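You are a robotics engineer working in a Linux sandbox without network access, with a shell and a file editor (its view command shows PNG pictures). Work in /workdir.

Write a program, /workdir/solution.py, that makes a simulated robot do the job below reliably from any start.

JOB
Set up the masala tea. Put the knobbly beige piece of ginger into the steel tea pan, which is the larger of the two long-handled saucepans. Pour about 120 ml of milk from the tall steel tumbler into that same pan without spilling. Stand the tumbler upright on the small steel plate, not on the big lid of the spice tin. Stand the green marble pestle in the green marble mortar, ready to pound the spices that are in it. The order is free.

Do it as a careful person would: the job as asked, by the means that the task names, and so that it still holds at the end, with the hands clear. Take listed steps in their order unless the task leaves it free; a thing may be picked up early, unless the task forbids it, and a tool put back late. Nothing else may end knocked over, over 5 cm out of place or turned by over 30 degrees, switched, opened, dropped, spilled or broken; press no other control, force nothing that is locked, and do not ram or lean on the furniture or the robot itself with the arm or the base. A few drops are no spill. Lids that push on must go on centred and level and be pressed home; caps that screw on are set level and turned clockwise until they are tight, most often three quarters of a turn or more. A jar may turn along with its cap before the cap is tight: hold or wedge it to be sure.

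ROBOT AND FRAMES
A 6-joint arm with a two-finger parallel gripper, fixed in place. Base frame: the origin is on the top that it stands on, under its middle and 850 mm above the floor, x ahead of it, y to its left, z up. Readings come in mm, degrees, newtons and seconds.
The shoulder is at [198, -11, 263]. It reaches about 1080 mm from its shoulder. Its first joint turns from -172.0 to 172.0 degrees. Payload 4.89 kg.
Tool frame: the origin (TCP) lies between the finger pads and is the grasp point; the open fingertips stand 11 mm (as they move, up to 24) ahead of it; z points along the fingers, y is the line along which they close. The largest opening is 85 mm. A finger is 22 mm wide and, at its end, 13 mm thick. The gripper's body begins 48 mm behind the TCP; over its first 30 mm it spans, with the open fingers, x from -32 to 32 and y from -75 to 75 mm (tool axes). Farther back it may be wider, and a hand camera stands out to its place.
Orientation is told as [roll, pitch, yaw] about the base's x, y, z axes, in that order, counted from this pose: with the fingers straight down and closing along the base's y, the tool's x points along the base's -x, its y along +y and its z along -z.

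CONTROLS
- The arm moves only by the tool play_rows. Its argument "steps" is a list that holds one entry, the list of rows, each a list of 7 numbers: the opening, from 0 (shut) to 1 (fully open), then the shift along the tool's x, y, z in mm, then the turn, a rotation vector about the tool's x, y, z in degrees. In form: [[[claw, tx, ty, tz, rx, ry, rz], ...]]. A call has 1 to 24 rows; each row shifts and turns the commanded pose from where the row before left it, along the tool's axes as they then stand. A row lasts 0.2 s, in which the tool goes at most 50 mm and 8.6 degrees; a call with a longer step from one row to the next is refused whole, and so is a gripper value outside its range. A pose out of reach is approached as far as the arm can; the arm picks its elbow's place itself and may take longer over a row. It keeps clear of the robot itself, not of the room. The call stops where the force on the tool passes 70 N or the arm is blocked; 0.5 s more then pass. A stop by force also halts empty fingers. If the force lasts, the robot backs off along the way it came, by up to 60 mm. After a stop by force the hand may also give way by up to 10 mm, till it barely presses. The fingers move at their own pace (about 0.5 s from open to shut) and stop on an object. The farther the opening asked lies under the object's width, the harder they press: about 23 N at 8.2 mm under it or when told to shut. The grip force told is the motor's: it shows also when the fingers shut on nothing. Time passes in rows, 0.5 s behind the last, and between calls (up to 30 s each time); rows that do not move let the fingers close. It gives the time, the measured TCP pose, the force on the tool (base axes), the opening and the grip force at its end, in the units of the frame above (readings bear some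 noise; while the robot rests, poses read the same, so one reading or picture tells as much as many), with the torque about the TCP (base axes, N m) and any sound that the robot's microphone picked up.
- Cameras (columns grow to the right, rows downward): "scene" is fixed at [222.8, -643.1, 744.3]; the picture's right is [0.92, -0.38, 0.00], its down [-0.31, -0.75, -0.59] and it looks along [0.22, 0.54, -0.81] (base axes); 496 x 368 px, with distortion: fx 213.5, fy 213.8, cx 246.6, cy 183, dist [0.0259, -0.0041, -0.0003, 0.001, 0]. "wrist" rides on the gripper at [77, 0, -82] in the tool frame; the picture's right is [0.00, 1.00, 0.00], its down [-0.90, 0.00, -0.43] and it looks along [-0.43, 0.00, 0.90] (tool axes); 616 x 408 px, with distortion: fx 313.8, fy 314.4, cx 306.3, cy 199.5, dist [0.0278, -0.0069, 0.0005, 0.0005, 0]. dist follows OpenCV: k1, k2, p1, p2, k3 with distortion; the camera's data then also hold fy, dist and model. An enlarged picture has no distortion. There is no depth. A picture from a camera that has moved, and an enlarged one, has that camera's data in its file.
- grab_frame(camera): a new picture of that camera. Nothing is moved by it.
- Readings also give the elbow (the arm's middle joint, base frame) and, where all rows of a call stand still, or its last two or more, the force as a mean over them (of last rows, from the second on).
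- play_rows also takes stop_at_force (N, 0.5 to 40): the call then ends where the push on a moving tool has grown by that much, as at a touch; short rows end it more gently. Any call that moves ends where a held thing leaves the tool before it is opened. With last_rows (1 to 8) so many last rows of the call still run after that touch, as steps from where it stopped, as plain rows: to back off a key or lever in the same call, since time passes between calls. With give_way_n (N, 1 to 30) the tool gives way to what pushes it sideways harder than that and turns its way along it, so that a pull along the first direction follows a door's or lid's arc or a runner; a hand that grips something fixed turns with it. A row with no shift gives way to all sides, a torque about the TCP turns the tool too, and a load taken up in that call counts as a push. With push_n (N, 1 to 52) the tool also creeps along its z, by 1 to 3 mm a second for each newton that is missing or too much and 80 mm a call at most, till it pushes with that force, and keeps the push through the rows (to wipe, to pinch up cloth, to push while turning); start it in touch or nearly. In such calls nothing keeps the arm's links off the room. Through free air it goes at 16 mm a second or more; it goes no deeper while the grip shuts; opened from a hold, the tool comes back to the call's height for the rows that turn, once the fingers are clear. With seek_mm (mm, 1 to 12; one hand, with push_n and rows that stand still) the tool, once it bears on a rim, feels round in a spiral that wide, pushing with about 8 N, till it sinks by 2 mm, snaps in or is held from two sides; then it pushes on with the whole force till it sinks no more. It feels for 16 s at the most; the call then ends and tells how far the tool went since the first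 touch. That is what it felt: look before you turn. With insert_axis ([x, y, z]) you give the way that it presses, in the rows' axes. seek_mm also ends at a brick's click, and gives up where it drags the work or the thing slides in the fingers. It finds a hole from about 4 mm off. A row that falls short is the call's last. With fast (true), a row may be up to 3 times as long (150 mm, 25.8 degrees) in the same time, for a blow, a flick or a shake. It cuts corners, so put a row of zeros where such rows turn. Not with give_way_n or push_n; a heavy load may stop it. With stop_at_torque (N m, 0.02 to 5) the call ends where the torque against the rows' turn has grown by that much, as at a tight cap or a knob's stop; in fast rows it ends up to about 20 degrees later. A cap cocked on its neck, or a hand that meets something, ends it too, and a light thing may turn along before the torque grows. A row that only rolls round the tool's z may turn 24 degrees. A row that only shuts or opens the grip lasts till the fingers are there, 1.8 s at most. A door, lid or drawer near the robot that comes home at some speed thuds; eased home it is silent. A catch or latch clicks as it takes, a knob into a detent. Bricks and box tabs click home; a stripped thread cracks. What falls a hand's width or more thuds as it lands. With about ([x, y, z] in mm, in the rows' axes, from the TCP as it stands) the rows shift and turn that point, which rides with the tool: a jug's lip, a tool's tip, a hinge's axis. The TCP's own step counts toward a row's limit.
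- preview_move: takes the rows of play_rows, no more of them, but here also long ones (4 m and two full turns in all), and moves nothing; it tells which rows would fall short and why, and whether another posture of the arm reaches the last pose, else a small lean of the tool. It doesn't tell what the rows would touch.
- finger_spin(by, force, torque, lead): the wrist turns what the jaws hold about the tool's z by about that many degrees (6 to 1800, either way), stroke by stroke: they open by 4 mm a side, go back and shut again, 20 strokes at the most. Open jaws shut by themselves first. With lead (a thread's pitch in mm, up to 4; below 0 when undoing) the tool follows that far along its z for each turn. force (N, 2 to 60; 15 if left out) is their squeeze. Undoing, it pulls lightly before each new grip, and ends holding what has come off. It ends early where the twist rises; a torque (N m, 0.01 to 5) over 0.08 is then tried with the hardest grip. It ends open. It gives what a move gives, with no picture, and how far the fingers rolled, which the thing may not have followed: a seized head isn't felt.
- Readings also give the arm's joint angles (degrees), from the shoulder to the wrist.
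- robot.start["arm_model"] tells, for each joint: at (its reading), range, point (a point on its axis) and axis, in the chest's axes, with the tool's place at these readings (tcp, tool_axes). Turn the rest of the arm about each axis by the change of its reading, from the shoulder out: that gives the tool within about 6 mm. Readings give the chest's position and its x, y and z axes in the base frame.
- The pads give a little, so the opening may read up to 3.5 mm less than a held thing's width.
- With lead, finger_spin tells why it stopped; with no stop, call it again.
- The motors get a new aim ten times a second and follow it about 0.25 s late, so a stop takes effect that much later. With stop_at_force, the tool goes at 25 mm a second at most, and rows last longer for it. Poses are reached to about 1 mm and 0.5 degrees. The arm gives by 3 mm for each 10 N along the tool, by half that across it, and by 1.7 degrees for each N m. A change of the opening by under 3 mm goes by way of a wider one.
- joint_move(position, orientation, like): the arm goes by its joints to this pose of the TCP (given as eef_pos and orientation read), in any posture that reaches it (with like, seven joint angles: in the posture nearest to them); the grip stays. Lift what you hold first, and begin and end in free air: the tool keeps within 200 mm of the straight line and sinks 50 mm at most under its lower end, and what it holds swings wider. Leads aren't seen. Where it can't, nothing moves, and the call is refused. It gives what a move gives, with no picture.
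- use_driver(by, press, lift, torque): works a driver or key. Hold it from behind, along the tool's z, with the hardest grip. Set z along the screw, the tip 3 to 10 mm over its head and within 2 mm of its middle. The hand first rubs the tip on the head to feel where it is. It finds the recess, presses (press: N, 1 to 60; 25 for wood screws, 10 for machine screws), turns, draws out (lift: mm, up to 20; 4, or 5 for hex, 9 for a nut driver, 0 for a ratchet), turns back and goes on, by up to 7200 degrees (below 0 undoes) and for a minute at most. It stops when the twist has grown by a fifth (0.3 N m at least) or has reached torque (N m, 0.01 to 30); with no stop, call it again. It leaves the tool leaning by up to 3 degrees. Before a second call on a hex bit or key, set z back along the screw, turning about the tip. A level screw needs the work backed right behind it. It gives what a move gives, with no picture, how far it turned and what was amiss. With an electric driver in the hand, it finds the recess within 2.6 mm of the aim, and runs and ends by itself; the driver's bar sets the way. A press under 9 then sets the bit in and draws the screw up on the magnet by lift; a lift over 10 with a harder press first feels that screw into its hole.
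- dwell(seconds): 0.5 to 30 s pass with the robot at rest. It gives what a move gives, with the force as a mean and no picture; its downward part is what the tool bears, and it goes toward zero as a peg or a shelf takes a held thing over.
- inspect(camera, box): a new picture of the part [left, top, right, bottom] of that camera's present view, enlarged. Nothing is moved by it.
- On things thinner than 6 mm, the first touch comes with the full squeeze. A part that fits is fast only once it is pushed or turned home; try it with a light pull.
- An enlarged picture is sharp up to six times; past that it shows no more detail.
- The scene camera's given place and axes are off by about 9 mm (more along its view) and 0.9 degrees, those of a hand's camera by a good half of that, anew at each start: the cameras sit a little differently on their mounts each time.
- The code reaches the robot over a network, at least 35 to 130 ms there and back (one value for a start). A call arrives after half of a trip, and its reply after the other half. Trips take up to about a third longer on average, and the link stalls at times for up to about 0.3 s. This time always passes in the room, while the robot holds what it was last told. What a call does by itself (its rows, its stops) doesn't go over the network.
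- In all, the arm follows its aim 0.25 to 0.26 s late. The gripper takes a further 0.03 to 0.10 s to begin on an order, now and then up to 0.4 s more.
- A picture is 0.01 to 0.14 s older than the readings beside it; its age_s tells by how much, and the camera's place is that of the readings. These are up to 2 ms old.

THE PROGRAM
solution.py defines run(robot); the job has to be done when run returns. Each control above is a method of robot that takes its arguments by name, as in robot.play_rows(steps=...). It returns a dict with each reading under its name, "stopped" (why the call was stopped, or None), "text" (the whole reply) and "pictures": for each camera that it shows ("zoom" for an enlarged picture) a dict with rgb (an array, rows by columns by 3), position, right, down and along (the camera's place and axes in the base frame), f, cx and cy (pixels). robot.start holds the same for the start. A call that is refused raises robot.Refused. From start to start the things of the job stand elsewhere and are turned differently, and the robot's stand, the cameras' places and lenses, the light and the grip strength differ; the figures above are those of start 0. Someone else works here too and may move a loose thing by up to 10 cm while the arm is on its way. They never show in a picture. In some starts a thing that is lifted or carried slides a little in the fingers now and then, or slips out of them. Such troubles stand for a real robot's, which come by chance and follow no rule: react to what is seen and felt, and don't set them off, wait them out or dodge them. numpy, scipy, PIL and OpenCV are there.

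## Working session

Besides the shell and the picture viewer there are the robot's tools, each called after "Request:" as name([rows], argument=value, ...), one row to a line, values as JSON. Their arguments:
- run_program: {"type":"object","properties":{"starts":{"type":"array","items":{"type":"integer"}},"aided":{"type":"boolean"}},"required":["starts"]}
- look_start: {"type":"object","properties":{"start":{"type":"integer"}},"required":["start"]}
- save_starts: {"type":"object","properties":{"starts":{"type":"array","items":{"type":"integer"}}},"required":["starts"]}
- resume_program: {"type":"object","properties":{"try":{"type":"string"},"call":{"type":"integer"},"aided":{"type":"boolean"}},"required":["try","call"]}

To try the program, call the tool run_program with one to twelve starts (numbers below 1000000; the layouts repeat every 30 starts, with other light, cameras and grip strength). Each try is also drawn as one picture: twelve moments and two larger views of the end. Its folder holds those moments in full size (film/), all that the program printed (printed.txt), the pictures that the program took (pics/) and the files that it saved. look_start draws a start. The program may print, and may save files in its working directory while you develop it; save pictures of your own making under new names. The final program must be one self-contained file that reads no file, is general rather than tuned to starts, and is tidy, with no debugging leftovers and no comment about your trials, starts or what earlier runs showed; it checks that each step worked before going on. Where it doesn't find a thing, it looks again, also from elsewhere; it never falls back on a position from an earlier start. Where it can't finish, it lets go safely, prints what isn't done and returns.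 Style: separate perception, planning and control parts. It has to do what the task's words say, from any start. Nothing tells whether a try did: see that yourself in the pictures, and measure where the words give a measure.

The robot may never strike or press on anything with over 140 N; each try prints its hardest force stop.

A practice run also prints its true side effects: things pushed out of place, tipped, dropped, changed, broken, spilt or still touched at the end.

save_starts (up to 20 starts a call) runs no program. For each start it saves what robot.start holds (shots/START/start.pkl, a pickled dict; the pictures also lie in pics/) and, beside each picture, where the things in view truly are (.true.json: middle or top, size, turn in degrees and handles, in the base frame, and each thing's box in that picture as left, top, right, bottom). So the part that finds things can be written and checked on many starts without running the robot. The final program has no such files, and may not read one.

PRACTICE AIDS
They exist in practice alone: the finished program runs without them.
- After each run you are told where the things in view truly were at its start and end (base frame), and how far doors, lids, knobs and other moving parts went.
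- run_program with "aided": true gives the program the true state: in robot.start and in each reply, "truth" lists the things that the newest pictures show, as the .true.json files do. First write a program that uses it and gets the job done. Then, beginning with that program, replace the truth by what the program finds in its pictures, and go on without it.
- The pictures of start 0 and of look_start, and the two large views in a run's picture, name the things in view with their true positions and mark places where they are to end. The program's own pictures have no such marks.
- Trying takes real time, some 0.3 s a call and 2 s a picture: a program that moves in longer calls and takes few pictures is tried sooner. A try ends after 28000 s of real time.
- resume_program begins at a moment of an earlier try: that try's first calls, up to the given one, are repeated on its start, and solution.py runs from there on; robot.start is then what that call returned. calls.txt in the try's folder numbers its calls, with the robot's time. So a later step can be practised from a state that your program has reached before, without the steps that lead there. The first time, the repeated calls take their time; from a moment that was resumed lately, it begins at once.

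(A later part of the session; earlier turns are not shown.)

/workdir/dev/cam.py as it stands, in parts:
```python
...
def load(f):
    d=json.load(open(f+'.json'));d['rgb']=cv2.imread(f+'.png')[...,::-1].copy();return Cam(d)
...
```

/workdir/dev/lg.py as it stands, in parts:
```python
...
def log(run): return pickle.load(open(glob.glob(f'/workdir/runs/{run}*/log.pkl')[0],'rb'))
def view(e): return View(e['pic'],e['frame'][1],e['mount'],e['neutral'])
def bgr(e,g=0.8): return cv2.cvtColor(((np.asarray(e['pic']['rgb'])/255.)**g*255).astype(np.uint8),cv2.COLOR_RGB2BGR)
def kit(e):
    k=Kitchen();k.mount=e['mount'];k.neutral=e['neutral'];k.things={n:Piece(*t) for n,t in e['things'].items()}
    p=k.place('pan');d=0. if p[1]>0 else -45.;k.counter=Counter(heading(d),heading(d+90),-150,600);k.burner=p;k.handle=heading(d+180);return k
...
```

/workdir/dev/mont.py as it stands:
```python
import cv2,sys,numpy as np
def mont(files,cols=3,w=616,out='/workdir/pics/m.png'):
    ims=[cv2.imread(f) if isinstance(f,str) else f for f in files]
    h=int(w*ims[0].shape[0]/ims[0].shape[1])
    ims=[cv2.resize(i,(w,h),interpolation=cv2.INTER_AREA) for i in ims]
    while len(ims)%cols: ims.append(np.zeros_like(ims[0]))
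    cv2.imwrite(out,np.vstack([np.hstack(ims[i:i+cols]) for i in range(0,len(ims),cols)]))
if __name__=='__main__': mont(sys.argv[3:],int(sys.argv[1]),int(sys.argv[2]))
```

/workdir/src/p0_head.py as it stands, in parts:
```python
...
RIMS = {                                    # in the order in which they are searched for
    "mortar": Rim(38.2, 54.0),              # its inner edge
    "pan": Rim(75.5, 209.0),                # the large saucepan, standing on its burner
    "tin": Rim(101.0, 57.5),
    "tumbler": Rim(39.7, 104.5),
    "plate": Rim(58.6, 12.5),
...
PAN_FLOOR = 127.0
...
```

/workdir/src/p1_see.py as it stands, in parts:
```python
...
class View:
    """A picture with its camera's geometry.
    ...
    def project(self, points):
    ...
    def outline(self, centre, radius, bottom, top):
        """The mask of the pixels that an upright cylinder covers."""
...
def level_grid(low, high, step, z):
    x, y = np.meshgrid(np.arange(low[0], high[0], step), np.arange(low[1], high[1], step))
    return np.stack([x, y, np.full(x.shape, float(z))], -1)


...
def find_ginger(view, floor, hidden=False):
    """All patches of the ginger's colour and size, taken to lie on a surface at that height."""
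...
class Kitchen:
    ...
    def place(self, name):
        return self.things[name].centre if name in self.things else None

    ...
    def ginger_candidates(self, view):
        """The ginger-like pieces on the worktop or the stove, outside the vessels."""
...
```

```bash
cd /workdir; cat src/p4_job.py; cat dev/debug.py dev/lg.py dev/data.py
```

```text
# ======================================================================================
# The job
# ======================================================================================

Grip = namedtuple("Grip", "opening least most release")     # widths: to enter, when held, to let go
GRIPS = {
    "ginger": Grip(46.0, 11.0, 31.0, 36.0),
    "tumbler": Grip(MAX_OPENING, 62.0, 80.0, MAX_OPENING),
    "pestle": Grip(39.0, 22.0, 35.0, 44.0),
}
POUR_LAG = 3.5              # degrees of tilt that a brisk pour needs beyond the brim-full one
ATTEMPTS = 4


class Trouble(Exception):
    """A step cannot go on as planned."""


class Cook:
    """Does the steps of the job, and checks each of them."""

    def __init__(self, robot):
        self.robot, self.arm, self.kitchen = robot, Arm(robot), Kitchen()
        self.hold = self.taken_from = self.milk = None
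        self.poured = 0.0

    # ---------------------------------------------------------------- moving

    def room(self, *without):
        return Room(self.kitchen, without)

    def go(self, paths):
        """Travels to the beginning of the first of these paths that can be reached, and gives it."""
        shape = hand_shape(max(self.arm.width, self.arm.opening), self.hold)
        plan = first_reachable(self.room(), self.arm.pose, paths, shape)
        if plan is None:
            raise Trouble("there is no clear way")
        if not self.arm.follow(plan[1], step=40.0 if self.hold is None else 26.0):
            raise Trouble("the arm was stopped on its way")
        self.check_grip()
        return plan[0]

    def move(self, pose, step=16.0, **options):
        if not self.arm.line(pose, step, **options):
            raise Trouble("the hand was stopped")
        self.check_grip()

    def touch_down(self, lowest):
        """Lowers the held thing till it touches, and gives the height of its foot; None if it never does."""
        pose = self.arm.pose
        drops = np.arange(1.2, self.foot()[2] - lowest + 1.2, 1.2)
        touched = not self.arm.play([shifted(pose, -drop * UP) for drop in drops], stop_at_force=2.5)
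        self.check_grip()
        return self.foot()[2] if touched else None

    def foot(self):
        place, axes = self.arm.frame
        return place + axes @ self.hold.foot

    # ---------------------------------------------------------------- looking

    def snap(self):
        self.arm.rest()
        return self.kitchen.view(self.arm.picture(), self.arm.frame[1])

    def look(self, target, distance, yaw=None, slant=0.0, subject=None, earlier=()):
        """A picture of the target, from the wished side or else from the nearest one that will do."""
        options = view_options(self.room(subject), target, distance, self.arm.pose[3] if yaw is None else yaw,
                               slant, self.hold, yaw is not None, [view.eye for view in earlier])
        self.go(rank(self.room(), options, hand_shape(self.arm.width, self.hold)))
        return self.snap()

    def find_worktop(self):
        """Looks down toward the marble things, or all round, till the worktop's edges are seen."""
        marble = find_marble(View(self.arm.picture("scene")))
        directions = [] if marble is None else [bearing(marble - SHOULDER)]
        views = []
        for direction in directions + [-40.0, -10.0, -70.0, 20.0]:
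            target = at_height(SHOULDER, 0) + 480 * heading(direction)
            views += [self.look(target, 600, direction + side) for side in (180, 90)]
            self.kitchen.read_counter(views)
            if self.kitchen.counter is not None:
                return views
        raise Trouble("the worktop is not seen")

    def survey(self, aside=0.0):
        """Looks over the worktop from several sides, and finds all things anew."""
        kitchen = self.kitchen
        self.open_hand()
        views = self.find_worktop() if kitchen.counter is None else []
        counter = kitchen.counter
        along, inward = bearing(counter.along), bearing(counter.inward)
        for u, v, distance, yaw, slant in ((510, 350, 560, along + 180, 0), (560, 90, 560, inward, 0),
                                           (900, 300, 560, along + 180, -18), (860, 220, 560, along + 40, 15)):
            views.append(self.look(counter.point(u + aside, counter.front + v), distance, yaw + aside, slant))
        kitchen.read_survey(views)

    def locate(self, name):
        """Sees the thing from near by, following it up if it is not where it was."""
        kitchen, views = self.kitchen, []
        if name not in kitchen.things:
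            raise Trouble(f"the {name} is not seen")
        near = 240.0 if self.hold is None else 290.0
        for distance in (near, near + 130, near, near + 130, near):
            views.append(self.look(kitchen.place(name), distance, subject=name, earlier=views))
            if kitchen.confirm(views[-1], name):
                return
            kitchen.search(views[-2:], name)
        raise Trouble(f"the {name} is not seen")

    def arrive(self, name, plan):
        """Goes to the beginning of a planned path, and gives the path once the thing is seen at its end."""
        for _ in range(4):
            planned = self.kitchen.place(name)
            path = self.go(plan())
            view = self.snap()
            if self.kitchen.confirm(view, name):
                return shifted(path, self.kitchen.place(name) - planned)
            self.kitchen.search([view], name)
            self.locate(name)
        raise Trouble(f"the {name} is not where it was")

    # ---------------------------------------------------------------- holding

    def check_grip(self):
        if self.hold is not None and not GRIPS[self.hold.name].least < self.arm.width < GRIPS[self.hold.name].most:
            name, self.hold = self.hold.name, None
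            raise Trouble(f"the {name} is not in the hand")

    def check_hold(self, view=None):
        """Measures how the tumbler or the pestle sits in the fingers now."""
        view = view or self.snap()
        self.check_grip()
        if self.hold.name == "tumbler":
            hold, support = find_held_tumbler(view, self.arm.frame, self.hold)
            seen = support > 0.5
        else:
            hold, misfit = find_held_pestle(view, self.arm.frame, self.hold, self.kitchen.place("mortar"))
            seen = misfit < 0.15
        if seen:
            self.hold = hold
        return seen

    def open_hand(self, opening=MAX_OPENING):
        if abs(self.arm.opening - opening) > 0.5:
            self.arm.grip(opening)

    def take(self, name, grasps, before_closing=None):
        """Grasps the thing and lifts it clear."""
        kitchen, grip = self.kitchen, GRIPS[name]
        self.locate(name)
        self.open_hand(grip.opening)
        path = self.arrive(name, lambda: rank(self.room(name), grasps(kitchen.things[name]), hand_shape(grip.opening)))
        if before_closing:
            before_closing()
        self.move(path[0])
        if not self.arm.line(path[-1], 5.0, stop_at_force=5.0):
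            self.arm.line(path[0])
            raise Trouble(f"the hand touched something on its way to the {name}")
        self.arm.settle(path[-1])
        centre, axis = kitchen.things.pop(name)
        place, axes = self.arm.frame
        foot = centre - {"tumbler": RIMS["tumbler"].height, "pestle": PESTLE_HALF, "ginger": 0.0}[name] * axis
        self.arm.grip(0.0)
        self.hold, self.taken_from = Hold(name, axes.T @ (foot - place), axes.T @ axis), (foot, path)
        self.check_grip()
        self.move(shifted(path[-1], 25 * UP) if name == "tumbler" else path[0], 8.0)

    def let_go(self, way_out):
        """Opens gradually and backs out along the fingers."""
        name, self.hold = self.hold.name, None
        self.arm.grip(GRIPS[name].release, rows=5)
        self.move(way_out, 10.0)

    def stand_tumbler(self, foot):
        """Stands the held tumbler with its foot at that point, unless it touches at another height."""
        path = self.go(rank(self.room(), stand_options(self.hold, foot, 45), hand_shape(MAX_OPENING)))
        self.check_hold()
        self.move(standing(self.hold, foot + 16 * UP, path[0, 3]), 8.0, stop_at_force=3.0)
        height = self.touch_down(foot[2] - 8)
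        if height is None or height > foot[2] + 5:
            self.move(path[0])
            return False
        self.let_go(backed_off(self.arm.pose, 100))
        self.kitchen.things["tumbler"] = Piece(foot + RIMS["tumbler"].height * UP, UP)
        return True

    def put_back(self):
        """Puts the held thing down where it was taken from."""
        foot, path = self.taken_from
        if self.hold.name == "tumbler":
            if not self.stand_tumbler(foot):
                raise Trouble("the tumbler's place is not free")
        else:
            self.go([path])
            self.arm.line(path[-1], 4.0, stop_at_force=3.0)
            self.let_go(path[0])

    def recover(self):
        """After a trouble: sets down what is still held, and lifts the hand out of the way."""
        try:
            self.arm.rest()
            self.check_grip()
            if self.hold is not None:
                self.put_back()
        except (Trouble, self.robot.Refused):
            if self.hold is not None:
                self.set_down_here()
        pose = self.arm.pose
        ways = [(0.0, [backed_off(pose, 70)]), (0.0, [shifted(pose, 70 * UP)])]
        for path in rank(self.room(), ways, hand_shape(self.arm.width))[:1]:
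            self.arm.line(path[0], stop_at_force=10.0)

    def set_down_here(self):
        """The last resort: lowers the held thing onto what is under it, and opens."""
        if self.kitchen.counter.holds(self.foot(), 30):
            self.arm.line(shifted(self.arm.pose, -(self.foot()[2] + 3) * UP), 3.0, stop_at_force=3.0)
            name, self.hold = self.hold.name, None
            self.arm.grip(GRIPS[name].release, rows=5)

    # ---------------------------------------------------------------- the ginger

    def ginger_in_pan(self):
        views = []
        self.locate("pan")
        for _ in range(2):
            views.append(self.look(at_height(self.kitchen.place("pan"), PAN_FLOOR), 300, subject="pan", earlier=views))
            if self.kitchen.ginger_is_in_pan(views[-1]):
                return True
        return False

    def add_ginger(self):
        kitchen = self.kitchen
        if "ginger" not in kitchen.things and self.ginger_in_pan():
            return
        self.locate("pan")
        self.take("ginger", ginger_grasps)
        path = self.arrive("pan", lambda: rank(self.room(), ginger_releases(kitchen.place("pan"), self.hold),
                                               hand_shape(GRIPS["ginger"].release, self.hold)))
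        self.move(path[0])
        self.arm.line(path[-1], 5.0, stop_at_force=4.0)
        self.check_grip()
        self.let_go(path[0])
        self.open_hand()
        if not self.ginger_in_pan():
            raise Trouble("the ginger is not seen in the pan")

    # ---------------------------------------------------------------- the milk and the tumbler

    def take_tumbler(self):
        """Takes the tumbler, and weighs the milk in it."""
        tare = []
        self.take("tumbler", tumbler_grasps, lambda: tare.append(self.arm.weigh(30)))
        self.milk = (self.arm.weigh(30) - tare[0] - TUMBLER_WEIGHT) / MILK_N_PER_ML
        if not self.check_hold():
            raise Trouble("the tumbler is not seen in the hand")

    def tilt(self, spot, yaw, first, last):
        poses = [pour_pose(self.hold, spot, yaw, tilt) for tilt in np.linspace(first, last, 12)]
        self.move(poses[0])
        if not self.arm.follow(poses, 16.0, 4.0):
            raise Trouble("the hand was stopped")

    def pour_once(self, millilitres, lag):
        """Pours about that much in one brisk tilt. Gives the tilt, and the weighed amount."""
        kitchen, arm = self.kitchen, self.arm
        brim, full_tilt = tilt_holding(self.milk), tilt_holding(self.milk - millilitres) + lag
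        for _ in range(4):
            path = self.go(rank(self.room(), pour_options(self.hold, kitchen.place("pan"), full_tilt + 3),
                                hand_shape(arm.width, self.hold)))
            yaw = path[0, 3]
            offset = path[1, :3] - pour_pose(self.hold, kitchen.place("pan"), yaw, 0)[:3]
            before = arm.weigh(30)
            self.check_hold()
            self.tilt(kitchen.place("pan") + offset, yaw, 0, brim - 12)
            view = self.snap()
            if self.check_hold(view) and kitchen.confirm(view, "pan"):
                break
            self.tilt(kitchen.place("pan") + offset, yaw, brim - 12, 0)
            self.locate("pan")
        else:
            raise Trouble("the pan is not seen under the tumbler")
        spot = kitchen.place("pan") + offset
        self.move(pour_pose(self.hold, spot, yaw, brim - 8))
        tilts = np.concatenate([np.linspace(brim - 8, full_tilt, 15)[1:], np.full(5, full_tilt),
                                full_tilt - 7.0 * np.arange(1, 6)])
        self.poured += millilitres
        if not arm.play([pour_pose(self.hold, spot, yaw, tilt) for tilt in tilts]):
            raise Trouble("the hand was stopped while pouring")
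        self.tilt(spot, yaw, tilts[-1], 0)
        self.move(path[0])
        amount = (before - arm.weigh(30)) / MILK_N_PER_ML
        self.poured += amount - millilitres
        self.milk -= amount
        return full_tilt, amount

    def pour_milk(self):
        if self.poured > MILK_ML - 10:
            return
        self.locate("pan")
        self.take_tumbler()
        lag = POUR_LAG
        for _ in range(4):
            tilt, amount = self.pour_once(min(MILK_ML - self.poured, self.milk), lag)
            if self.poured > MILK_ML - 10:
                return
            lag = tilt - tilt_holding(self.milk) - 0.7 if amount > 5 else lag + 2.5
        raise Trouble("too little milk came out")

    def tumbler_on_plate(self):
        kitchen = self.kitchen
        self.locate("tumbler")
        if "plate" not in kitchen.things or apart(kitchen.place("tumbler"), kitchen.place("plate")) > 40:
            return False
        view = self.look(kitchen.place("tumbler"), 380, subject="tumbler")
        return kitchen.confirm(view, "plate") and apart(kitchen.place("tumbler"), kitchen.place("plate")) < 14

    def park_tumbler(self):
        if self.hold is None:
            if self.tumbler_on_plate():
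                return
            self.locate("plate")
            self.take("tumbler", tumbler_grasps)
        for _ in range(3):
            self.locate("plate")
            if self.stand_tumbler(at_height(self.kitchen.place("plate"), PLATE_FLOOR)):
                break
        else:
            raise Trouble("the tumbler does not come down on the plate")
        if not self.tumbler_on_plate():
            raise Trouble("the tumbler is not seen on the plate")

    # ---------------------------------------------------------------- the pestle

    def pestle_lean(self):
        """The pestle's lean from upright as it stands head down in the mortar; None if it is not there."""
        kitchen = self.kitchen
        self.locate("mortar")
        pestle, misfit = find_pestle_in_mortar(self.look(kitchen.place("mortar"), 260, slant=15.0, subject="mortar"),
                                               kitchen.place("mortar"))
        if misfit > 0.25:
            return None
        kitchen.things["pestle"] = pestle
        return angle_between(pestle.axis, UP)

    def bed_pestle(self):
        """Brings the held pestle down to the mortar's floor, edging the spices aside. False if it misses."""
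        floor = at_height(self.kitchen.place("mortar"), MORTAR_FLOOR)
        path = self.go(rank(self.room(), stand_options(self.hold, floor, 75), hand_shape(GRIPS["pestle"].release)))
        self.check_hold()
        yaw = path[0, 3]
        self.move(standing(self.hold, floor + 45 * UP, yaw))
        for side in (90, -90, 0, 180):
            if not self.arm.line(standing(self.hold, floor + 13 * heading(yaw + side) + 13 * UP, yaw), 3.0,
                                 stop_at_force=3.0):
                break
            for offset in (13, 9, 5, 2, 0):
                beside = floor + offset * heading(yaw + side)
                self.arm.line(standing(self.hold, at_height(beside, self.foot()[2] + 0.3), yaw), 2.0, stop_at_force=8.0)
                height = self.touch_down(MORTAR_FLOOR - 6)
                if height is None:
                    break
            if height is None:
                break
            if height < MORTAR_FLOOR + 1.8 or side == 180:
                return True
            self.move(shifted(self.arm.pose, 10 * UP), 4.0)
        self.move(shifted(self.arm.pose, (path[0, 2] - self.arm.pose[2]) * UP))
        return False

    def stand_pestle(self):
        kitchen = self.kitchen
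        if "mortar" not in kitchen.things:
            raise Trouble("the mortar is not seen")
        if "pestle" in kitchen.things and apart(kitchen.place("pestle"), kitchen.place("mortar")) < MORTAR_RADIUS:
            if self.pestle_lean() is not None:
                return
        self.take("pestle", pestle_grasps)
        if not self.check_hold():
            raise Trouble("the pestle is not seen in the hand")
        for _ in range(3):
            self.locate("mortar")
            if self.bed_pestle():
                break
        else:
            raise Trouble("the pestle does not come down in the mortar")
        self.let_go(backed_off(self.arm.pose, 100))
        kitchen.things["pestle"] = Piece(at_height(kitchen.place("mortar"), MORTAR_FLOOR + PESTLE_HALF), UP)
        self.open_hand()
        if self.pestle_lean() is None:
            raise Trouble("the pestle is not seen standing in the mortar")

    # ---------------------------------------------------------------- all steps

    def attempt(self, step):
        """Does the step, beginning afresh after each trouble. Gives the last trouble if it fails."""
        for number in range(ATTEMPTS):
            try:
                if self.hold is None:
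                    self.survey(aside=(0.0, 30.0, -30.0, 60.0)[number])
                step()
                return None
            except (Trouble, self.robot.Refused) as error:
                trouble = str(error)
                self.recover()
        return trouble


def run(robot):
    cook = Cook(robot)
    steps = {
        "putting the ginger into the pan": cook.add_ginger,
        "pouring the milk": cook.pour_milk,
        "standing the tumbler on the plate": cook.park_tumbler,
        "standing the pestle in the mortar": cook.stand_pestle,
    }
    for name, step in steps.items():
        trouble = cook.attempt(step)
        if trouble:
            print(f"Not done: {name}, as {trouble}.")


# ---- development only
import pickle as _pk, time as _time
np.set_printoptions(precision=1, suppress=True, linewidth=200)
_LOG=[];_S={'calls':0}
def _fmt(r):
    if isinstance(r,Hold): return f'hold foot{r.foot} up{upright_pitch(r):.1f}'
    if isinstance(r,Piece): return f'{r.centre} az{bearing(r.axis):.0f} el{np.degrees(np.arcsin(np.clip(r.axis[2],-1,1))):.0f}'
    if isinstance(r,tuple): return ' '.join(_fmt(x) for x in r)
    if isinstance(r,float): return f'{r:.2f}'
    return str(r)
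def _wrap(cls,name,show):
    f=getattr(cls,name) if isinstance(cls,type) else cls[name]
    def g(*a,**k):
        try: r=f(*a,**k)
        except Trouble as e:
            if not getattr(e,'told',0): e.told=1;print(f'[{_S["calls"]}] TROUBLE in',name,e,_S['cook'].arm.pose,_S['cook'].arm.width,str(_S.get('stop'))[:150])
            raise
        t=show(a,r) if show else None
        if t: print(f'[{_S["calls"]}]',name,t)
        return r
    setattr(cls,name,g) if isinstance(cls,type) else cls.__setitem__(name,g)
_wrap(Cook,'survey',lambda a,r:f"dir{bearing(a[0].kitchen.counter.along):.1f} {a[0].kitchen.counter[2:]} h{bearing(a[0].kitchen.handle) if a[0].kitchen.handle is not None else 0:.0f} "+'; '.join(f'{k} {v.centre[:2]}'+(f' {bearing(v.axis):.0f}' if k=='pestle' else '') for k,v in a[0].kitchen.things.items()))
_wrap(Kitchen,'confirm',lambda a,r:f'{a[2]} {r} {_fmt(a[0].things[a[2]])} pic{len(_LOG)-1}')
for _n in('find_held_pestle','find_held_tumbler','find_pestle_in_mortar'): _wrap(globals(),_n,lambda a,r:_fmt(r)+f' pic{len(_LOG)-1}')
_wrap(Cook,'take',lambda a,r:f'{a[1]} {a[0].taken_from[1][-1]} w{a[0].arm.width} {_fmt(a[0].hold)}')
_wrap(Cook,'take_tumbler',lambda a,r:f'milk {a[0].milk:.0f}')
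_wrap(Cook,'pour_once',lambda a,r:f'asked {a[1]:.0f} lag {a[2]:.1f} tilt {r[0]:.1f} got {r[1]:.0f} total {a[0].poured:.0f}')
_wrap(Cook,'touch_down',lambda a,r:f'{_fmt(r)} {a[0].foot()[:2]}')
for _n in('ginger_in_pan','tumbler_on_plate','pestle_lean','bed_pestle','stand_tumbler'): _wrap(Cook,_n,lambda a,r:_fmt(r))
for _n in('go','move','locate','arrive','check_grip','add_ginger','pour_milk','park_tumbler','stand_pestle'): _wrap(Cook,_n,None)
_snap=Cook.snap
def _snap2(self):
    v=_snap(self);k=self.kitchen;_LOG.append(dict(pic=v.picture,frame=self.arm.frame,mount=k.mount.copy(),neutral=k.neutral,things={n:tuple(t) for n,t in k.things.items()},hold=self.hold and tuple(self.hold),call=_S['calls'],truth=self.arm.reading.get('truth')));return v
Cook.snap=_snap2
_init=Cook.__init__
def _init2(self,robot): _init(self,robot);_S['cook']=self
Cook.__init__=_init2
class _Counted:
    def __init__(s,r): s.r=r;s.start=r.start;s.Refused=r.Refused
    def __getattr__(s,n):
        def f(**k):
            _S['calls']+=1
            try: o=getattr(s.r,n)(**k)
            except s.Refused as e: print('REFUSED',n,e);raise
            if o.get('stopped'):
                _S['stop']=o['stopped']
                if 'stop_at_force' not in k: print(f'[{_S["calls"]}] STOP',o['text'][:300])
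            if any(w in o['text'] for w in('thud','click','crack')): print(f'[{_S["calls"]}] SOUND',o['text'][-160:])
            return o
        return f
_run=run
def run(robot):
    t=_time.process_time()
    try: _run(_Counted(robot))
    finally:
        _pk.dump(_LOG,open('log.pkl','wb'));print('calls',_S['calls'],'pics',len(_LOG),'cpu',round(_time.process_time()-t),'t',_S['cook'].arm.reading.get('t'))
import sys,pickle,glob;sys.path.insert(0,'/workdir/dev')
from data import *
import cv2
from mont import mont
globals().update(src(0,1,2))
np.set_printoptions(precision=1,suppress=True,linewidth=200)
def log(run): return pickle.load(open(glob.glob(f'/workdir/runs/{run}*/log.pkl')[0],'rb'))
def view(e): return View(e['pic'],e['frame'][1],e['mount'],e['neutral'])
def bgr(e,g=0.8): return cv2.cvtColor(((np.asarray(e['pic']['rgb'])/255.)**g*255).astype(np.uint8),cv2.COLOR_RGB2BGR)
def kit(e):
    k=Kitchen();k.mount=e['mount'];k.neutral=e['neutral'];k.things={n:Piece(*t) for n,t in e['things'].items()}
    p=k.place('pan');d=0. if p[1]>0 else -45.;k.counter=Counter(heading(d),heading(d+90),-150,600);k.burner=p;k.handle=heading(d+180);return k
if __name__=='__main__':
    ims=[]
    for a in sys.argv[1:]:
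        if ':' in a: r,a=a.split(':');L=log(r)
        im=bgr(L[int(a)]);cv2.putText(im,f'{r}:{a}',(5,20),0,.6,(0,255,255),2);ims.append(im)
    mont(ims,3 if len(ims)!=4 else 2,616 if len(ims)<=6 else 500)
import pickle,glob,numpy as np,sys
sys.path.insert(0,'/workdir/dev')
def logs():
    for f in sorted(glob.glob('/workdir/runs/011_*/**/log.pkl',recursive=True)):
        yield int(f.split('start')[1].split('/')[0]),*pickle.load(open(f,'rb'))
def src(*parts):
    g={}
    exec(compile(''.join(open(glob.glob('/workdir/src/p%d_*.py'%p)[0]).read() for p in parts),'sol','exec'),g);return g
```

```bash
cd /workdir; ls runs; cat > /tmp/t1.py <<'E'
import sys;sys.path.insert(0,'/workdir/dev')
from lg import *
L=log('012')
for i in (6,7,8,9,10,11):
    e=L[i]
    if 'pan' not in e['things']: continue
    k=kit(e);v=view(e)
    print(i,'eye',v.eye,'ginger',e['things'].get('ginger'))
    print('  raw',[p.centre for p in find_ginger(v,0.)])
    for kind in ('tin','cup','pan','mortar'):
        if kind in k.things:
            m=v.outline(k.place(kind),RIMS[kind].radius+4,PAN_FLOOR if kind=='pan' else 0,RIMS[kind].height);print('  ',kind,k.place(kind),m.mean())
    print('  cand',[p.centre for p in k.ginger_candidates(v)])
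E
python3 /tmp/t1.py; head -c 3000 runs/012*/printed.txt
```

```text
002_start1
004_start0
005_start19
006_start0
007_start0
008_start0
009_start0
010_start12
010_start3
011_start31
011_start34
011_start35
011_start37
011_start40
011_start42
011_start45
011_start51
011_start56
011_start57
012_start60
6 eye [ 823.2 -512.8  436.8] ginger (array([ 545.8, -735.1,    7. ]), array([-1. , -0.3,  0. ]))
  raw []
   tin [479.2 159.5  57.5] 0.0
   cup [ 479.8 -281.3   30.5] 0.0
   pan [ 828.6 -515.5  209. ] 0.1515390247007894
   mortar [ 403.9 -487.    54. ] 0.0
  cand []
7 eye [ 540.8 -733.5  236.9] ginger (array([ 545.8, -735.1,    7. ]), array([-1. , -0.3,  0. ]))
  raw [array([ 545.5, -735.4,    7. ])]
   tin [479.2 159.5  57.5] 0.0
   cup [ 479.8 -281.3   30.5] 0.0
   pan [ 828.3 -515.6  209. ] 0.0
   mortar [ 403.9 -487.    54. ] 0.007034632034632035
  cand [array([ 545.5, -735.4,    7. ])]
8 eye [ 484.3 -759.7  169.1] ginger (array([ 545.5, -735.4,    7. ]), array([-0.9, -0.3,  0. ]))
  raw [array([ 543.2, -736.6,    7. ])]
   tin [479.2 159.5  57.5] 0.0
   cup [ 479.8 -281.3   30.5] 0.0
   pan [ 828.3 -515.6  209. ] 0.0
   mortar [ 403.9 -487.    54. ] 0.0
  cand [array([ 543.2, -736.6,    7. ])]
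9 eye [ 552.6 -734.1  236.3] ginger (array([ 545.5, -735.4,    7. ]), array([-0.9, -0.3,  0. ]))
  raw [array([ 545.1, -736. ,    7. ])]
   tin [479.2 159.5  57.5] 0.0
   cup [ 479.8 -281.3   30.5] 0.0
   pan [ 828.3 -515.6  209. ] 0.0
   mortar [ 403.9 -487.    54. ] 0.0
  cand [array([ 545.1, -736. ,    7. ])]
10 eye [ 371.7 -733.5  319.3] ginger (array([ 545.5, -735.4,    7. ]), array([-0.9, -0.3,  0. ]))
  raw [array([ 543.3, -736.1,    7. ])]
   tin [479.2 159.5  57.5] 0.0
   cup [ 479.8 -281.3   30.5] 0.0
   pan [ 828.3 -515.6  209. ] 0.0001193659281894576
   mortar [ 403.9 -487.    54. ] 0.030553698752228162
  cand [array([ 543.3, -736.1,    7. ])]
11 eye [ 492.3 -639.7  208.6] ginger (array([ 545.5, -735.4,    7. ]), array([-0.9, -0.3,  0. ]))
  raw [array([ 544.3, -733.7,    7. ])]
   tin [479.2 159.5  57.5] 0.0
   cup [ 479.8 -281.3   30.5] 0.0
   pan [ 828.3 -515.6  209. ] 0.0
   mortar [ 403.9 -487.    54. ] 0.0
  cand [array([ 544.3, -733.7,    7. ])]
[20] find_pestle_in_mortar [ 383.4 -474.4   70. ] az6 el82 0.13 pic5
[20] survey dir-40.5 (np.float64(-180.0), np.float64(584.0)) h136 mortar [ 403.9 -487. ]; pan [ 828.6 -515.5]; tin [479.2 159.5]; tumbler [ 355.6 -354. ]; plate [ 326.  -156.8]; cup [ 479.8 -281.3]; pestle [ 461.4 -600.1] -24; ginger [ 545.8 -735.1]
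[23] confirm pan True [ 828.3 -515.6  209. ] az0 el90 pic6
[26] confirm ginger True [ 545.5 -735.4    7. ] az-162 el0 pic7
[31] confirm ginger False [ 545.5 -735.4    7. ] az-162 el0 pic8
[34] confirm ginger False [ 545.5 -735.4    7. ] az-162 el0 pic9
[37] confirm ginger False [ 545.5 -735.4    7. ] az-162 el0 pic10
[40] confirm ginger True [ 544.3 -733.7    7. ] az-155 el0 pic11
[43] confirm ginger False [ 544.3 -733.7    7. ] az-155 el0 pic12
[46] confirm ginger False [ 544.3 -733.7    7. ] az-155 el0 pic13
[49] confirm ginger False [ 544.3 -733.7    7. ] az-155 el0 pic14
[52] confirm ginger True [ 544.3 -733.9    7. ] az-159 el0 pic15
[55] confirm ginger False [ 544.3 -733.9    7. ] az-159 el0 pic16
[58] confirm ginger False [ 544.3 -733.9    7. ] az-159 el0 pic17
[61] confirm ginger False [ 544.3 -733.9    7. ] az-159 el0 pic18
[64] confirm ginger True [ 544.4 -734.     7. ] az-159 el0 pic19
[67] confirm ginger False [ 544.4 -734.     7. ] az-159 el0 pic20
[70] confirm ginger False [ 544.4 -734.     7. ] az-159 el0 pic21
[73] confirm ginger False [ 544.4 -734.     7. ] az-159 el0 pic22
[76] confirm ginger True [ 544.4 -733.6    7. ] az-159 el0 pic23
[76] TROUBLE in arrive the ginger is not where it was [ 525.9 -702.1  139.4  120.1   -4.4] 45.8 None
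[92] survey dir-40.5 (np.float64(-180.0), np.float64(584.0)) h135 mortar [ 403.9 -486.8]; pan [ 828.4 -515.2]; tin [481.4 158.7]; tumbler [ 355.5 -353.8]; plate [ 326.2 -157.3]; cup [ 481.5 -276.9]; pestle [ 460.5 -599.7] -24; ginger [ 546.9 -733.9]
[95] confirm pan True [ 828.3 -515.6  209. ] az0 el90 pic28
[98] confirm ginger True [ 545.3 -734.9    7. ] az-164 el0 pic29
[103] confirm ginger False [ 545.3 -734.9    7. ] az-164 el0 pic30
[106] confirm ginger False [ 545.3 -734.9    7. ] az-164 el0 pic31
[109] confirm ginger False [ 545.3 -734.9    7. ] az-164 el0 pic32
[112] confirm ginger False [ 545.3 -734.9    7. ] az-164 el0 pic33
[115] confirm ginger True [ 545.4 -733.6    7. ] az-150 el0 pic34
[118] confirm ginger False [ 545.4 -733.6    7. ] az-150 el0 pic35
[121] confirm ginger False [ 545.4 -733.6    7. ] az-150 el0 pic36
[124] confirm ginger False [ 545.4 -733.6    7. ] az-150 el0 pic37
[127] confirm ginger False [ 545.4 -733.6    7. ] az-150 el0 pic38
[130] confirm ginger True [ 544.8 -734.2    7. ] az-158 el0 pic39
[133] confirm ginger False [ 544.8 -734.2    7. ] az-158 el0 pic40
[136] confirm ginger False [ 544.8 -734.2    7. ] az-158 el0 pic41
[139] confirm ginger False [ 544.8 -734.2    7. ] az-158 el0 pic42
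[142] confirm ginger True [ 544.3 -734.1    7. ] az-160 el0 pic43
[145] confirm ginger False [ 544.3 -734.1    7. ] az-160 el0 pic44
[148] confirm ginger False [ 5
```

```bash
cd /workdir; cat > /tmp/t2.py <<'E'
import sys;sys.path.insert(0,'/workdir/dev')
from lg import *
L=log('012')
grid=level_grid((0,-1100),(1300,900),4,0)
ims=[]
for i in range(6):
    e=L[i];v=View(e['pic'],e['frame'][1],L[7]['mount'],L[7]['neutral'])
    px=v.project(grid)
    im=cv2.remap(bgr(e),px[...,0].astype(np.float32),px[...,1].astype(np.float32),cv2.INTER_LINEAR)
    ims.append(im[::-1].copy())
cv2.imwrite('pics/m.png',np.hstack(ims))
E
python3 /tmp/t2.py; python3 dev/layouts.py | head -40
```

```text
{'marble pestle', 'steel tea pan', 'marble mortar', 'round spice tin', 'cardamom pod', 'small steel plate', 'cumin cup', 'cumin jar', 'cardamom cup', 'fennel cup', 'tall steel tumbler', 'ginger piece', 'coriander cup', 'small steel cup', 'cinnamon cup', 'black pepper cup', 'cinnamon bark piece'}
```

View /workdir/pics/m.png

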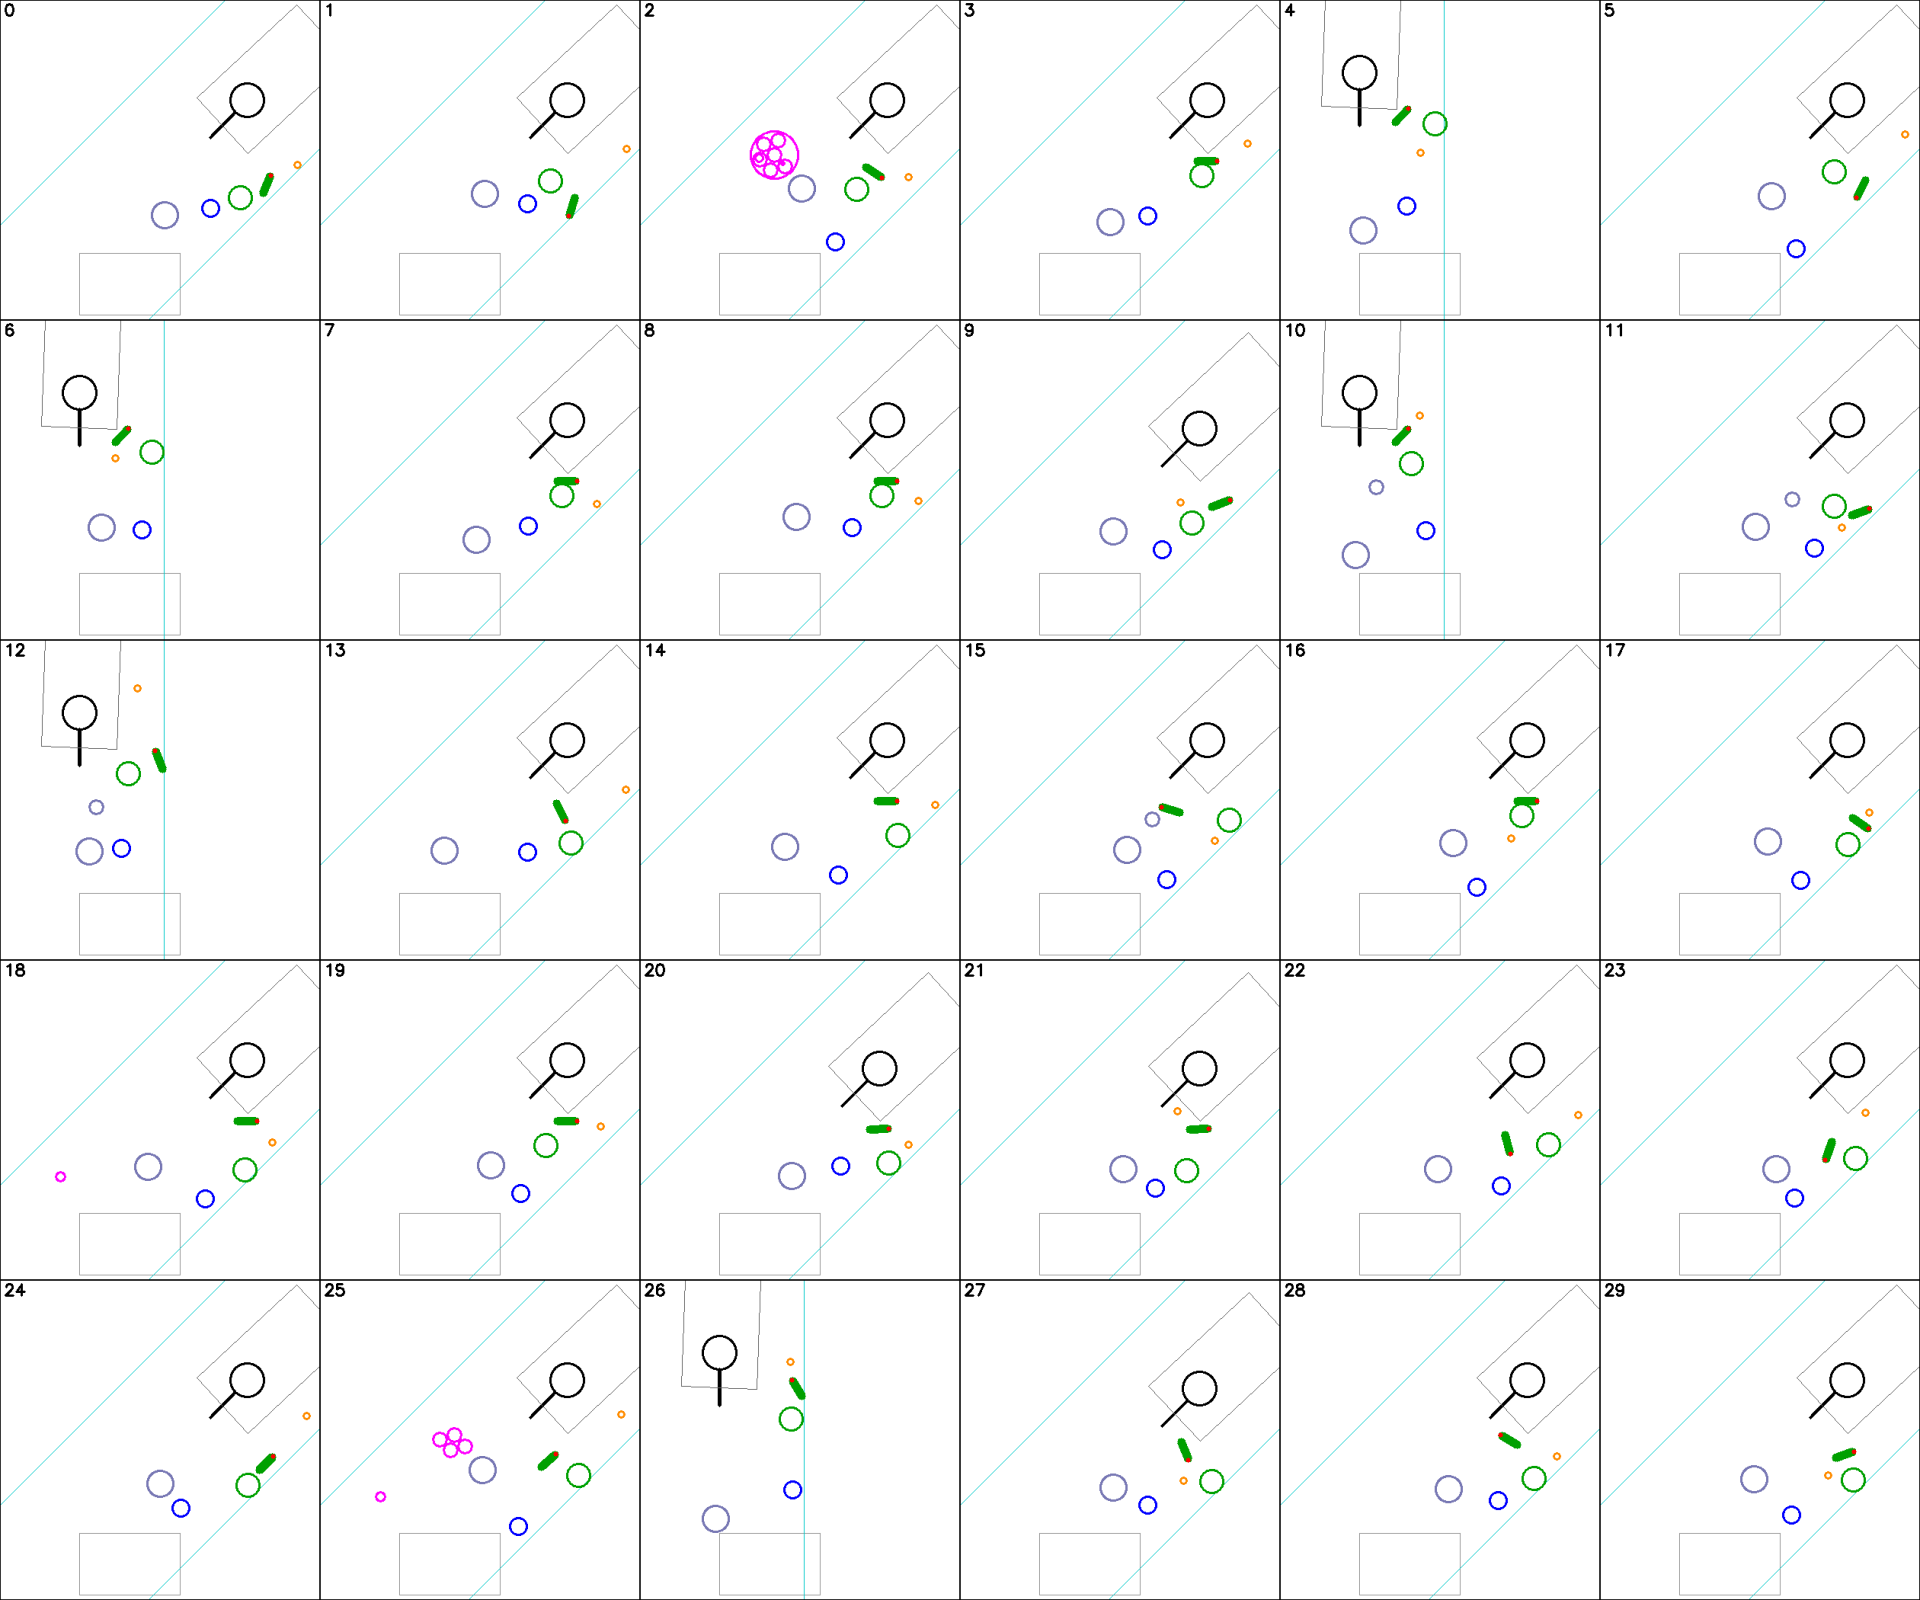

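```bash
cd /workdir; python3 /tmp/t2.py
```

```text
(no output)
```

View /workdir/pics/m.png

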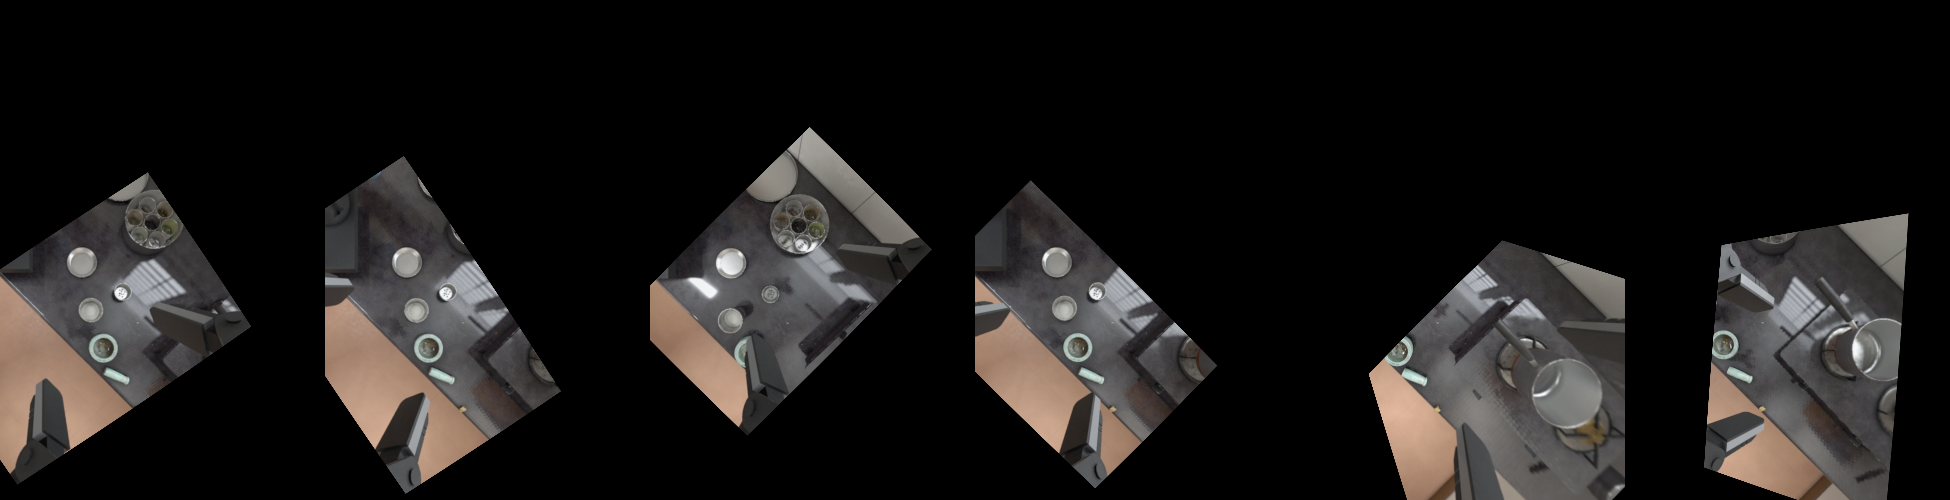

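```bash
cd /workdir; ls runs/012*; head -c 1200 runs/012*/calls.txt; grep -n "TROUBLE\|STOP\|SOUND\|pour_once\|touch_down\|take" runs/012*/printed.txt | cut -c1-260
```

```text
calls.txt
film
film.png
log.pkl
pics
printed.txt
solution.py
1 0.1 s grab_frame
2 3.2 s play_rows
3 4.2 s dwell
4 4.3 s grab_frame
5 8.4 s play_rows
6 9.4 s dwell
7 9.5 s grab_frame
8 14.2 s play_rows
9 15.2 s dwell
10 15.3 s grab_frame
11 19.4 s play_rows
12 20.4 s dwell
13 20.5 s grab_frame
14 24.7 s play_rows
15 25.8 s dwell
16 25.9 s grab_frame
17 29.5 s play_rows
18 33.1 s play_rows
19 34.1 s dwell
20 34.2 s grab_frame
21 51.6 s play_rows
22 52.7 s dwell
23 52.8 s grab_frame
24 56.8 s play_rows
25 57.8 s dwell
26 57.9 s grab_frame
27 59.9 s play_rows
28 64.7 s play_rows
29 69.1 s play_rows
30 70.2 s dwell
31 70.2 s grab_frame
32 72.4 s play_rows
33 73.5 s dwell
34 73.6 s grab_frame
35 76.3 s play_rows
36 77.4 s dwell
37 77.5 s grab_frame
38 80.9 s play_rows
39 82.0 s dwell
40 82.0 s grab_frame
41 86.2 s play_rows
42 87.3 s dwell
43 87.4 s grab_frame
44 89.5 s play_rows
45 90.6 s dwell
46 90.7 s grab_frame
47 93.5 s play_rows
48 94.5 s dwell
49 94.6 s grab_frame
50 97.9 s play_rows
51 98.9 s dwell
52 99.0 s grab_frame
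53 102.9 s play_rows
54 104.0 s dwell
55 104.1 s grab_frame
56 106.3 s play_rows
57 107.4 s dwell
58 107.4 s grab_frame
59 110.2 s play_rows
60 111.2 s dwell
61 111.3 s grab_frame
62 114.5 s play_rows
63 115.6 s dwell
64 1121:[76] TROUBLE in arrive the ginger is not where it was [ 525.9 -702.1  139.4  120.1   -4.4] 45.8 None
43:[154] TROUBLE in arrive the ginger is not where it was [ 526.8 -703.   139.1  119.8   -4.4] 45.9 None
64:[230] TROUBLE in arrive the ginger is not where it was [ 569.7 -708.9  141.1  227.5   25.5] 46.2 None
85:[305] TROUBLE in arrive the ginger is not where it was [ 523.4 -704.2  139.9  122.    -4.3] 46.0 None
91:[329] TROUBLE in go the arm was stopped on its way [ 275.1 -375.9  126.3   13.    66.3] 85.1 None
96:[362] take tumbler [ 353.7 -353.5   70.    18.    80. ] w70.5 hold foot[-68.4  -0.7  16.3] up80.1
98:[365] take_tumbler milk 206
103:[381] TROUBLE in go the arm was stopped on its way [ 803.6 -514.9  312.5   -5.9   80.2] 70.5 None
105:[389] touch_down 0.54 [ 361.8 -346. ]
111:[421] take tumbler [ 359.  -347.4   70.    24.    80. ] w72.0 hold foot[-67.9   0.9  16.6] up79.9
113:[424] take_tumbler milk 193
125:[465] pour_once asked 120 lag 3.5 tilt 71.4 got 129 total 129
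128:[475] touch_down 5.45 [ 323.8 -153.8]
137:[510] take pestle [ 482.4 -609.9   28.   155.8   35. ] w29.4 hold foot[55.6  0.5 52.4] up-55.1
139:[512] TROUBLE in stand_pestle the pestle is not seen in the hand [ 481.1 -609.4  103.1  155.4   34.8] 29.4 stopped in row 13: the force on the tool changed by as much as was asked; the commanded pose now lies on the row's line, as far along as the tool got
143:[545] take pestle [ 481.7 -609.7   28.   155.6   35. ] w29.5 hold foot[54.7 -1.  54.4] up-54.9
145:[547] TROUBLE in stand_pestle the pestle is not seen in the hand [ 482.7 -608.5  102.7  155.5   35.1] 29.5 stopped in row 13: the force on the tool changed by as much as was asked; the commanded pose now lies on the row's line, as far along as the tool got
149:[582] take pestle [ 482.4 -607.8   28.   156.1   35. ] w29.7 hold foot[54.7 -0.4 52.8] up-55.1
151:[584] TROUBLE in stand_pestle the pestle is not seen in the hand [ 481.7 -607.5  101.3  156.1   34.9] 29.7 stopped in row 20: the force on the tool changed by as much as was asked; the commanded pose now lies on the row's line, as far along as the tool got
155:[619] take pestle [ 481.6 -606.7   28.   156.3   35. ] w29.5 hold foot[54.9  0.7 53.8] up-54.9
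157:[621] TROUBLE in stand_pestle the pestle is not seen in the hand [ 481.6 -607.5  101.   156.5   35. ] 29.5 stopped in row 20: the force on the tool changed by as much as was asked; the commanded pose now lies on the row's line, as far along as the tool got
```

```bash
cd /workdir; python3 - <<'E'
import json,glob
f=sorted(glob.glob('shots/*/pics/*scene*.true.json'))
print(len(f))
d=json.load(open(f[0]));print(json.dumps(d)[:2500])
E
```

```text
30
{"time_s": 0.0, "things": [{"name": "ginger piece", "centre": [544.0, -735.0, 7.0], "size": [27.0, 21.0, 14.0], "yaw": 23.0, "tilt": 0, "foot_top_z": [0.0, 14.0], "box": [363, 319, 372, 329]}, {"name": "steel tea pan", "centre": [772.0, -461.0, 176.0], "size": [306.0, 150.0, 106.0], "yaw": 135.0, "tilt": 0, "foot_top_z": [123.0, 229.0], "handles": [[711.0, -400.0, 210.0]], "box": [343, 165, 456, 228]}, {"name": "tall steel tumbler", "centre": [355.0, -354.0, 53.0], "size": [78.0, 78.0, 105.0], "yaw": -27.0, "tilt": 0, "foot_top_z": [0.0, 105.0], "box": [243, 208, 266, 238]}, {"name": "small steel plate", "centre": [325.0, -156.0, 7.0], "size": [116.0, 116.0, 13.0], "yaw": -30.0, "tilt": 0, "foot_top_z": [0.0, 13.0], "box": [215, 180, 243, 204]}, {"name": "marble pestle", "centre": [458.0, -600.0, 15.0], "size": [101.0, 31.0, 31.0], "yaw": -24.0, "tilt": 1, "foot_top_z": [-1.0, 31.0], "box": [299, 280, 333, 292]}, {"name": "marble mortar", "centre": [403.0, -486.0, 27.0], "size": [104.0, 104.0, 54.0], "yaw": -45.0, "tilt": 0, "foot_top_z": [0.0, 54.0], "box": [268, 240, 301, 274]}]}
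```

```bash
cd /workdir; grep -n "find_held_pestle\|in_mortar\|confirm pestle" runs/012*/printed.txt | cut -c1-200; python3 dev/lg.py 012:137 138 139 140 149 150
```

```text
1:[20] find_pestle_in_mortar [ 383.4 -474.4   70. ] az6 el82 0.13 pic5
87:[321] find_pestle_in_mortar [ 390.3 -483.5   70.4] az5 el73 0.22 pic97
133:[496] find_pestle_in_mortar [ 392.  -483.5   70.3] az2 el71 0.24 pic135
135:[499] confirm pestle True [ 460.6 -599.4   15.4] az-24 el0 pic136
136:[504] confirm pestle True [ 459.5 -599.5   15.4] az-24 el0 pic137
138:[512] find_held_pestle hold foot[57.7  0.5 46.6] up-67.1 0.15 pic138
141:[535] confirm pestle True [ 459.7 -598.9   15.4] az-24 el0 pic143
142:[539] confirm pestle True [ 458.8 -599.3   15.4] az-24 el0 pic144
144:[547] find_held_pestle hold foot[57.4 -1.  46.6] up-68.9 0.20 pic145
147:[571] confirm pestle True [ 460.3 -597.5   15.4] az-24 el0 pic150
148:[576] confirm pestle True [ 459.4 -597.6   15.4] az-24 el0 pic151
150:[584] find_held_pestle hold foot[55.5 -0.4 52. ] up-59.0 0.16 pic152
153:[608] confirm pestle True [ 459.5 -596.2   15.4] az-24 el0 pic157
154:[613] confirm pestle True [ 458.5 -596.5   15.4] az-24 el0 pic158
156:[621] find_held_pestle hold foot[57.2  0.7 46.9] up-68.1 0.16 pic159
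```

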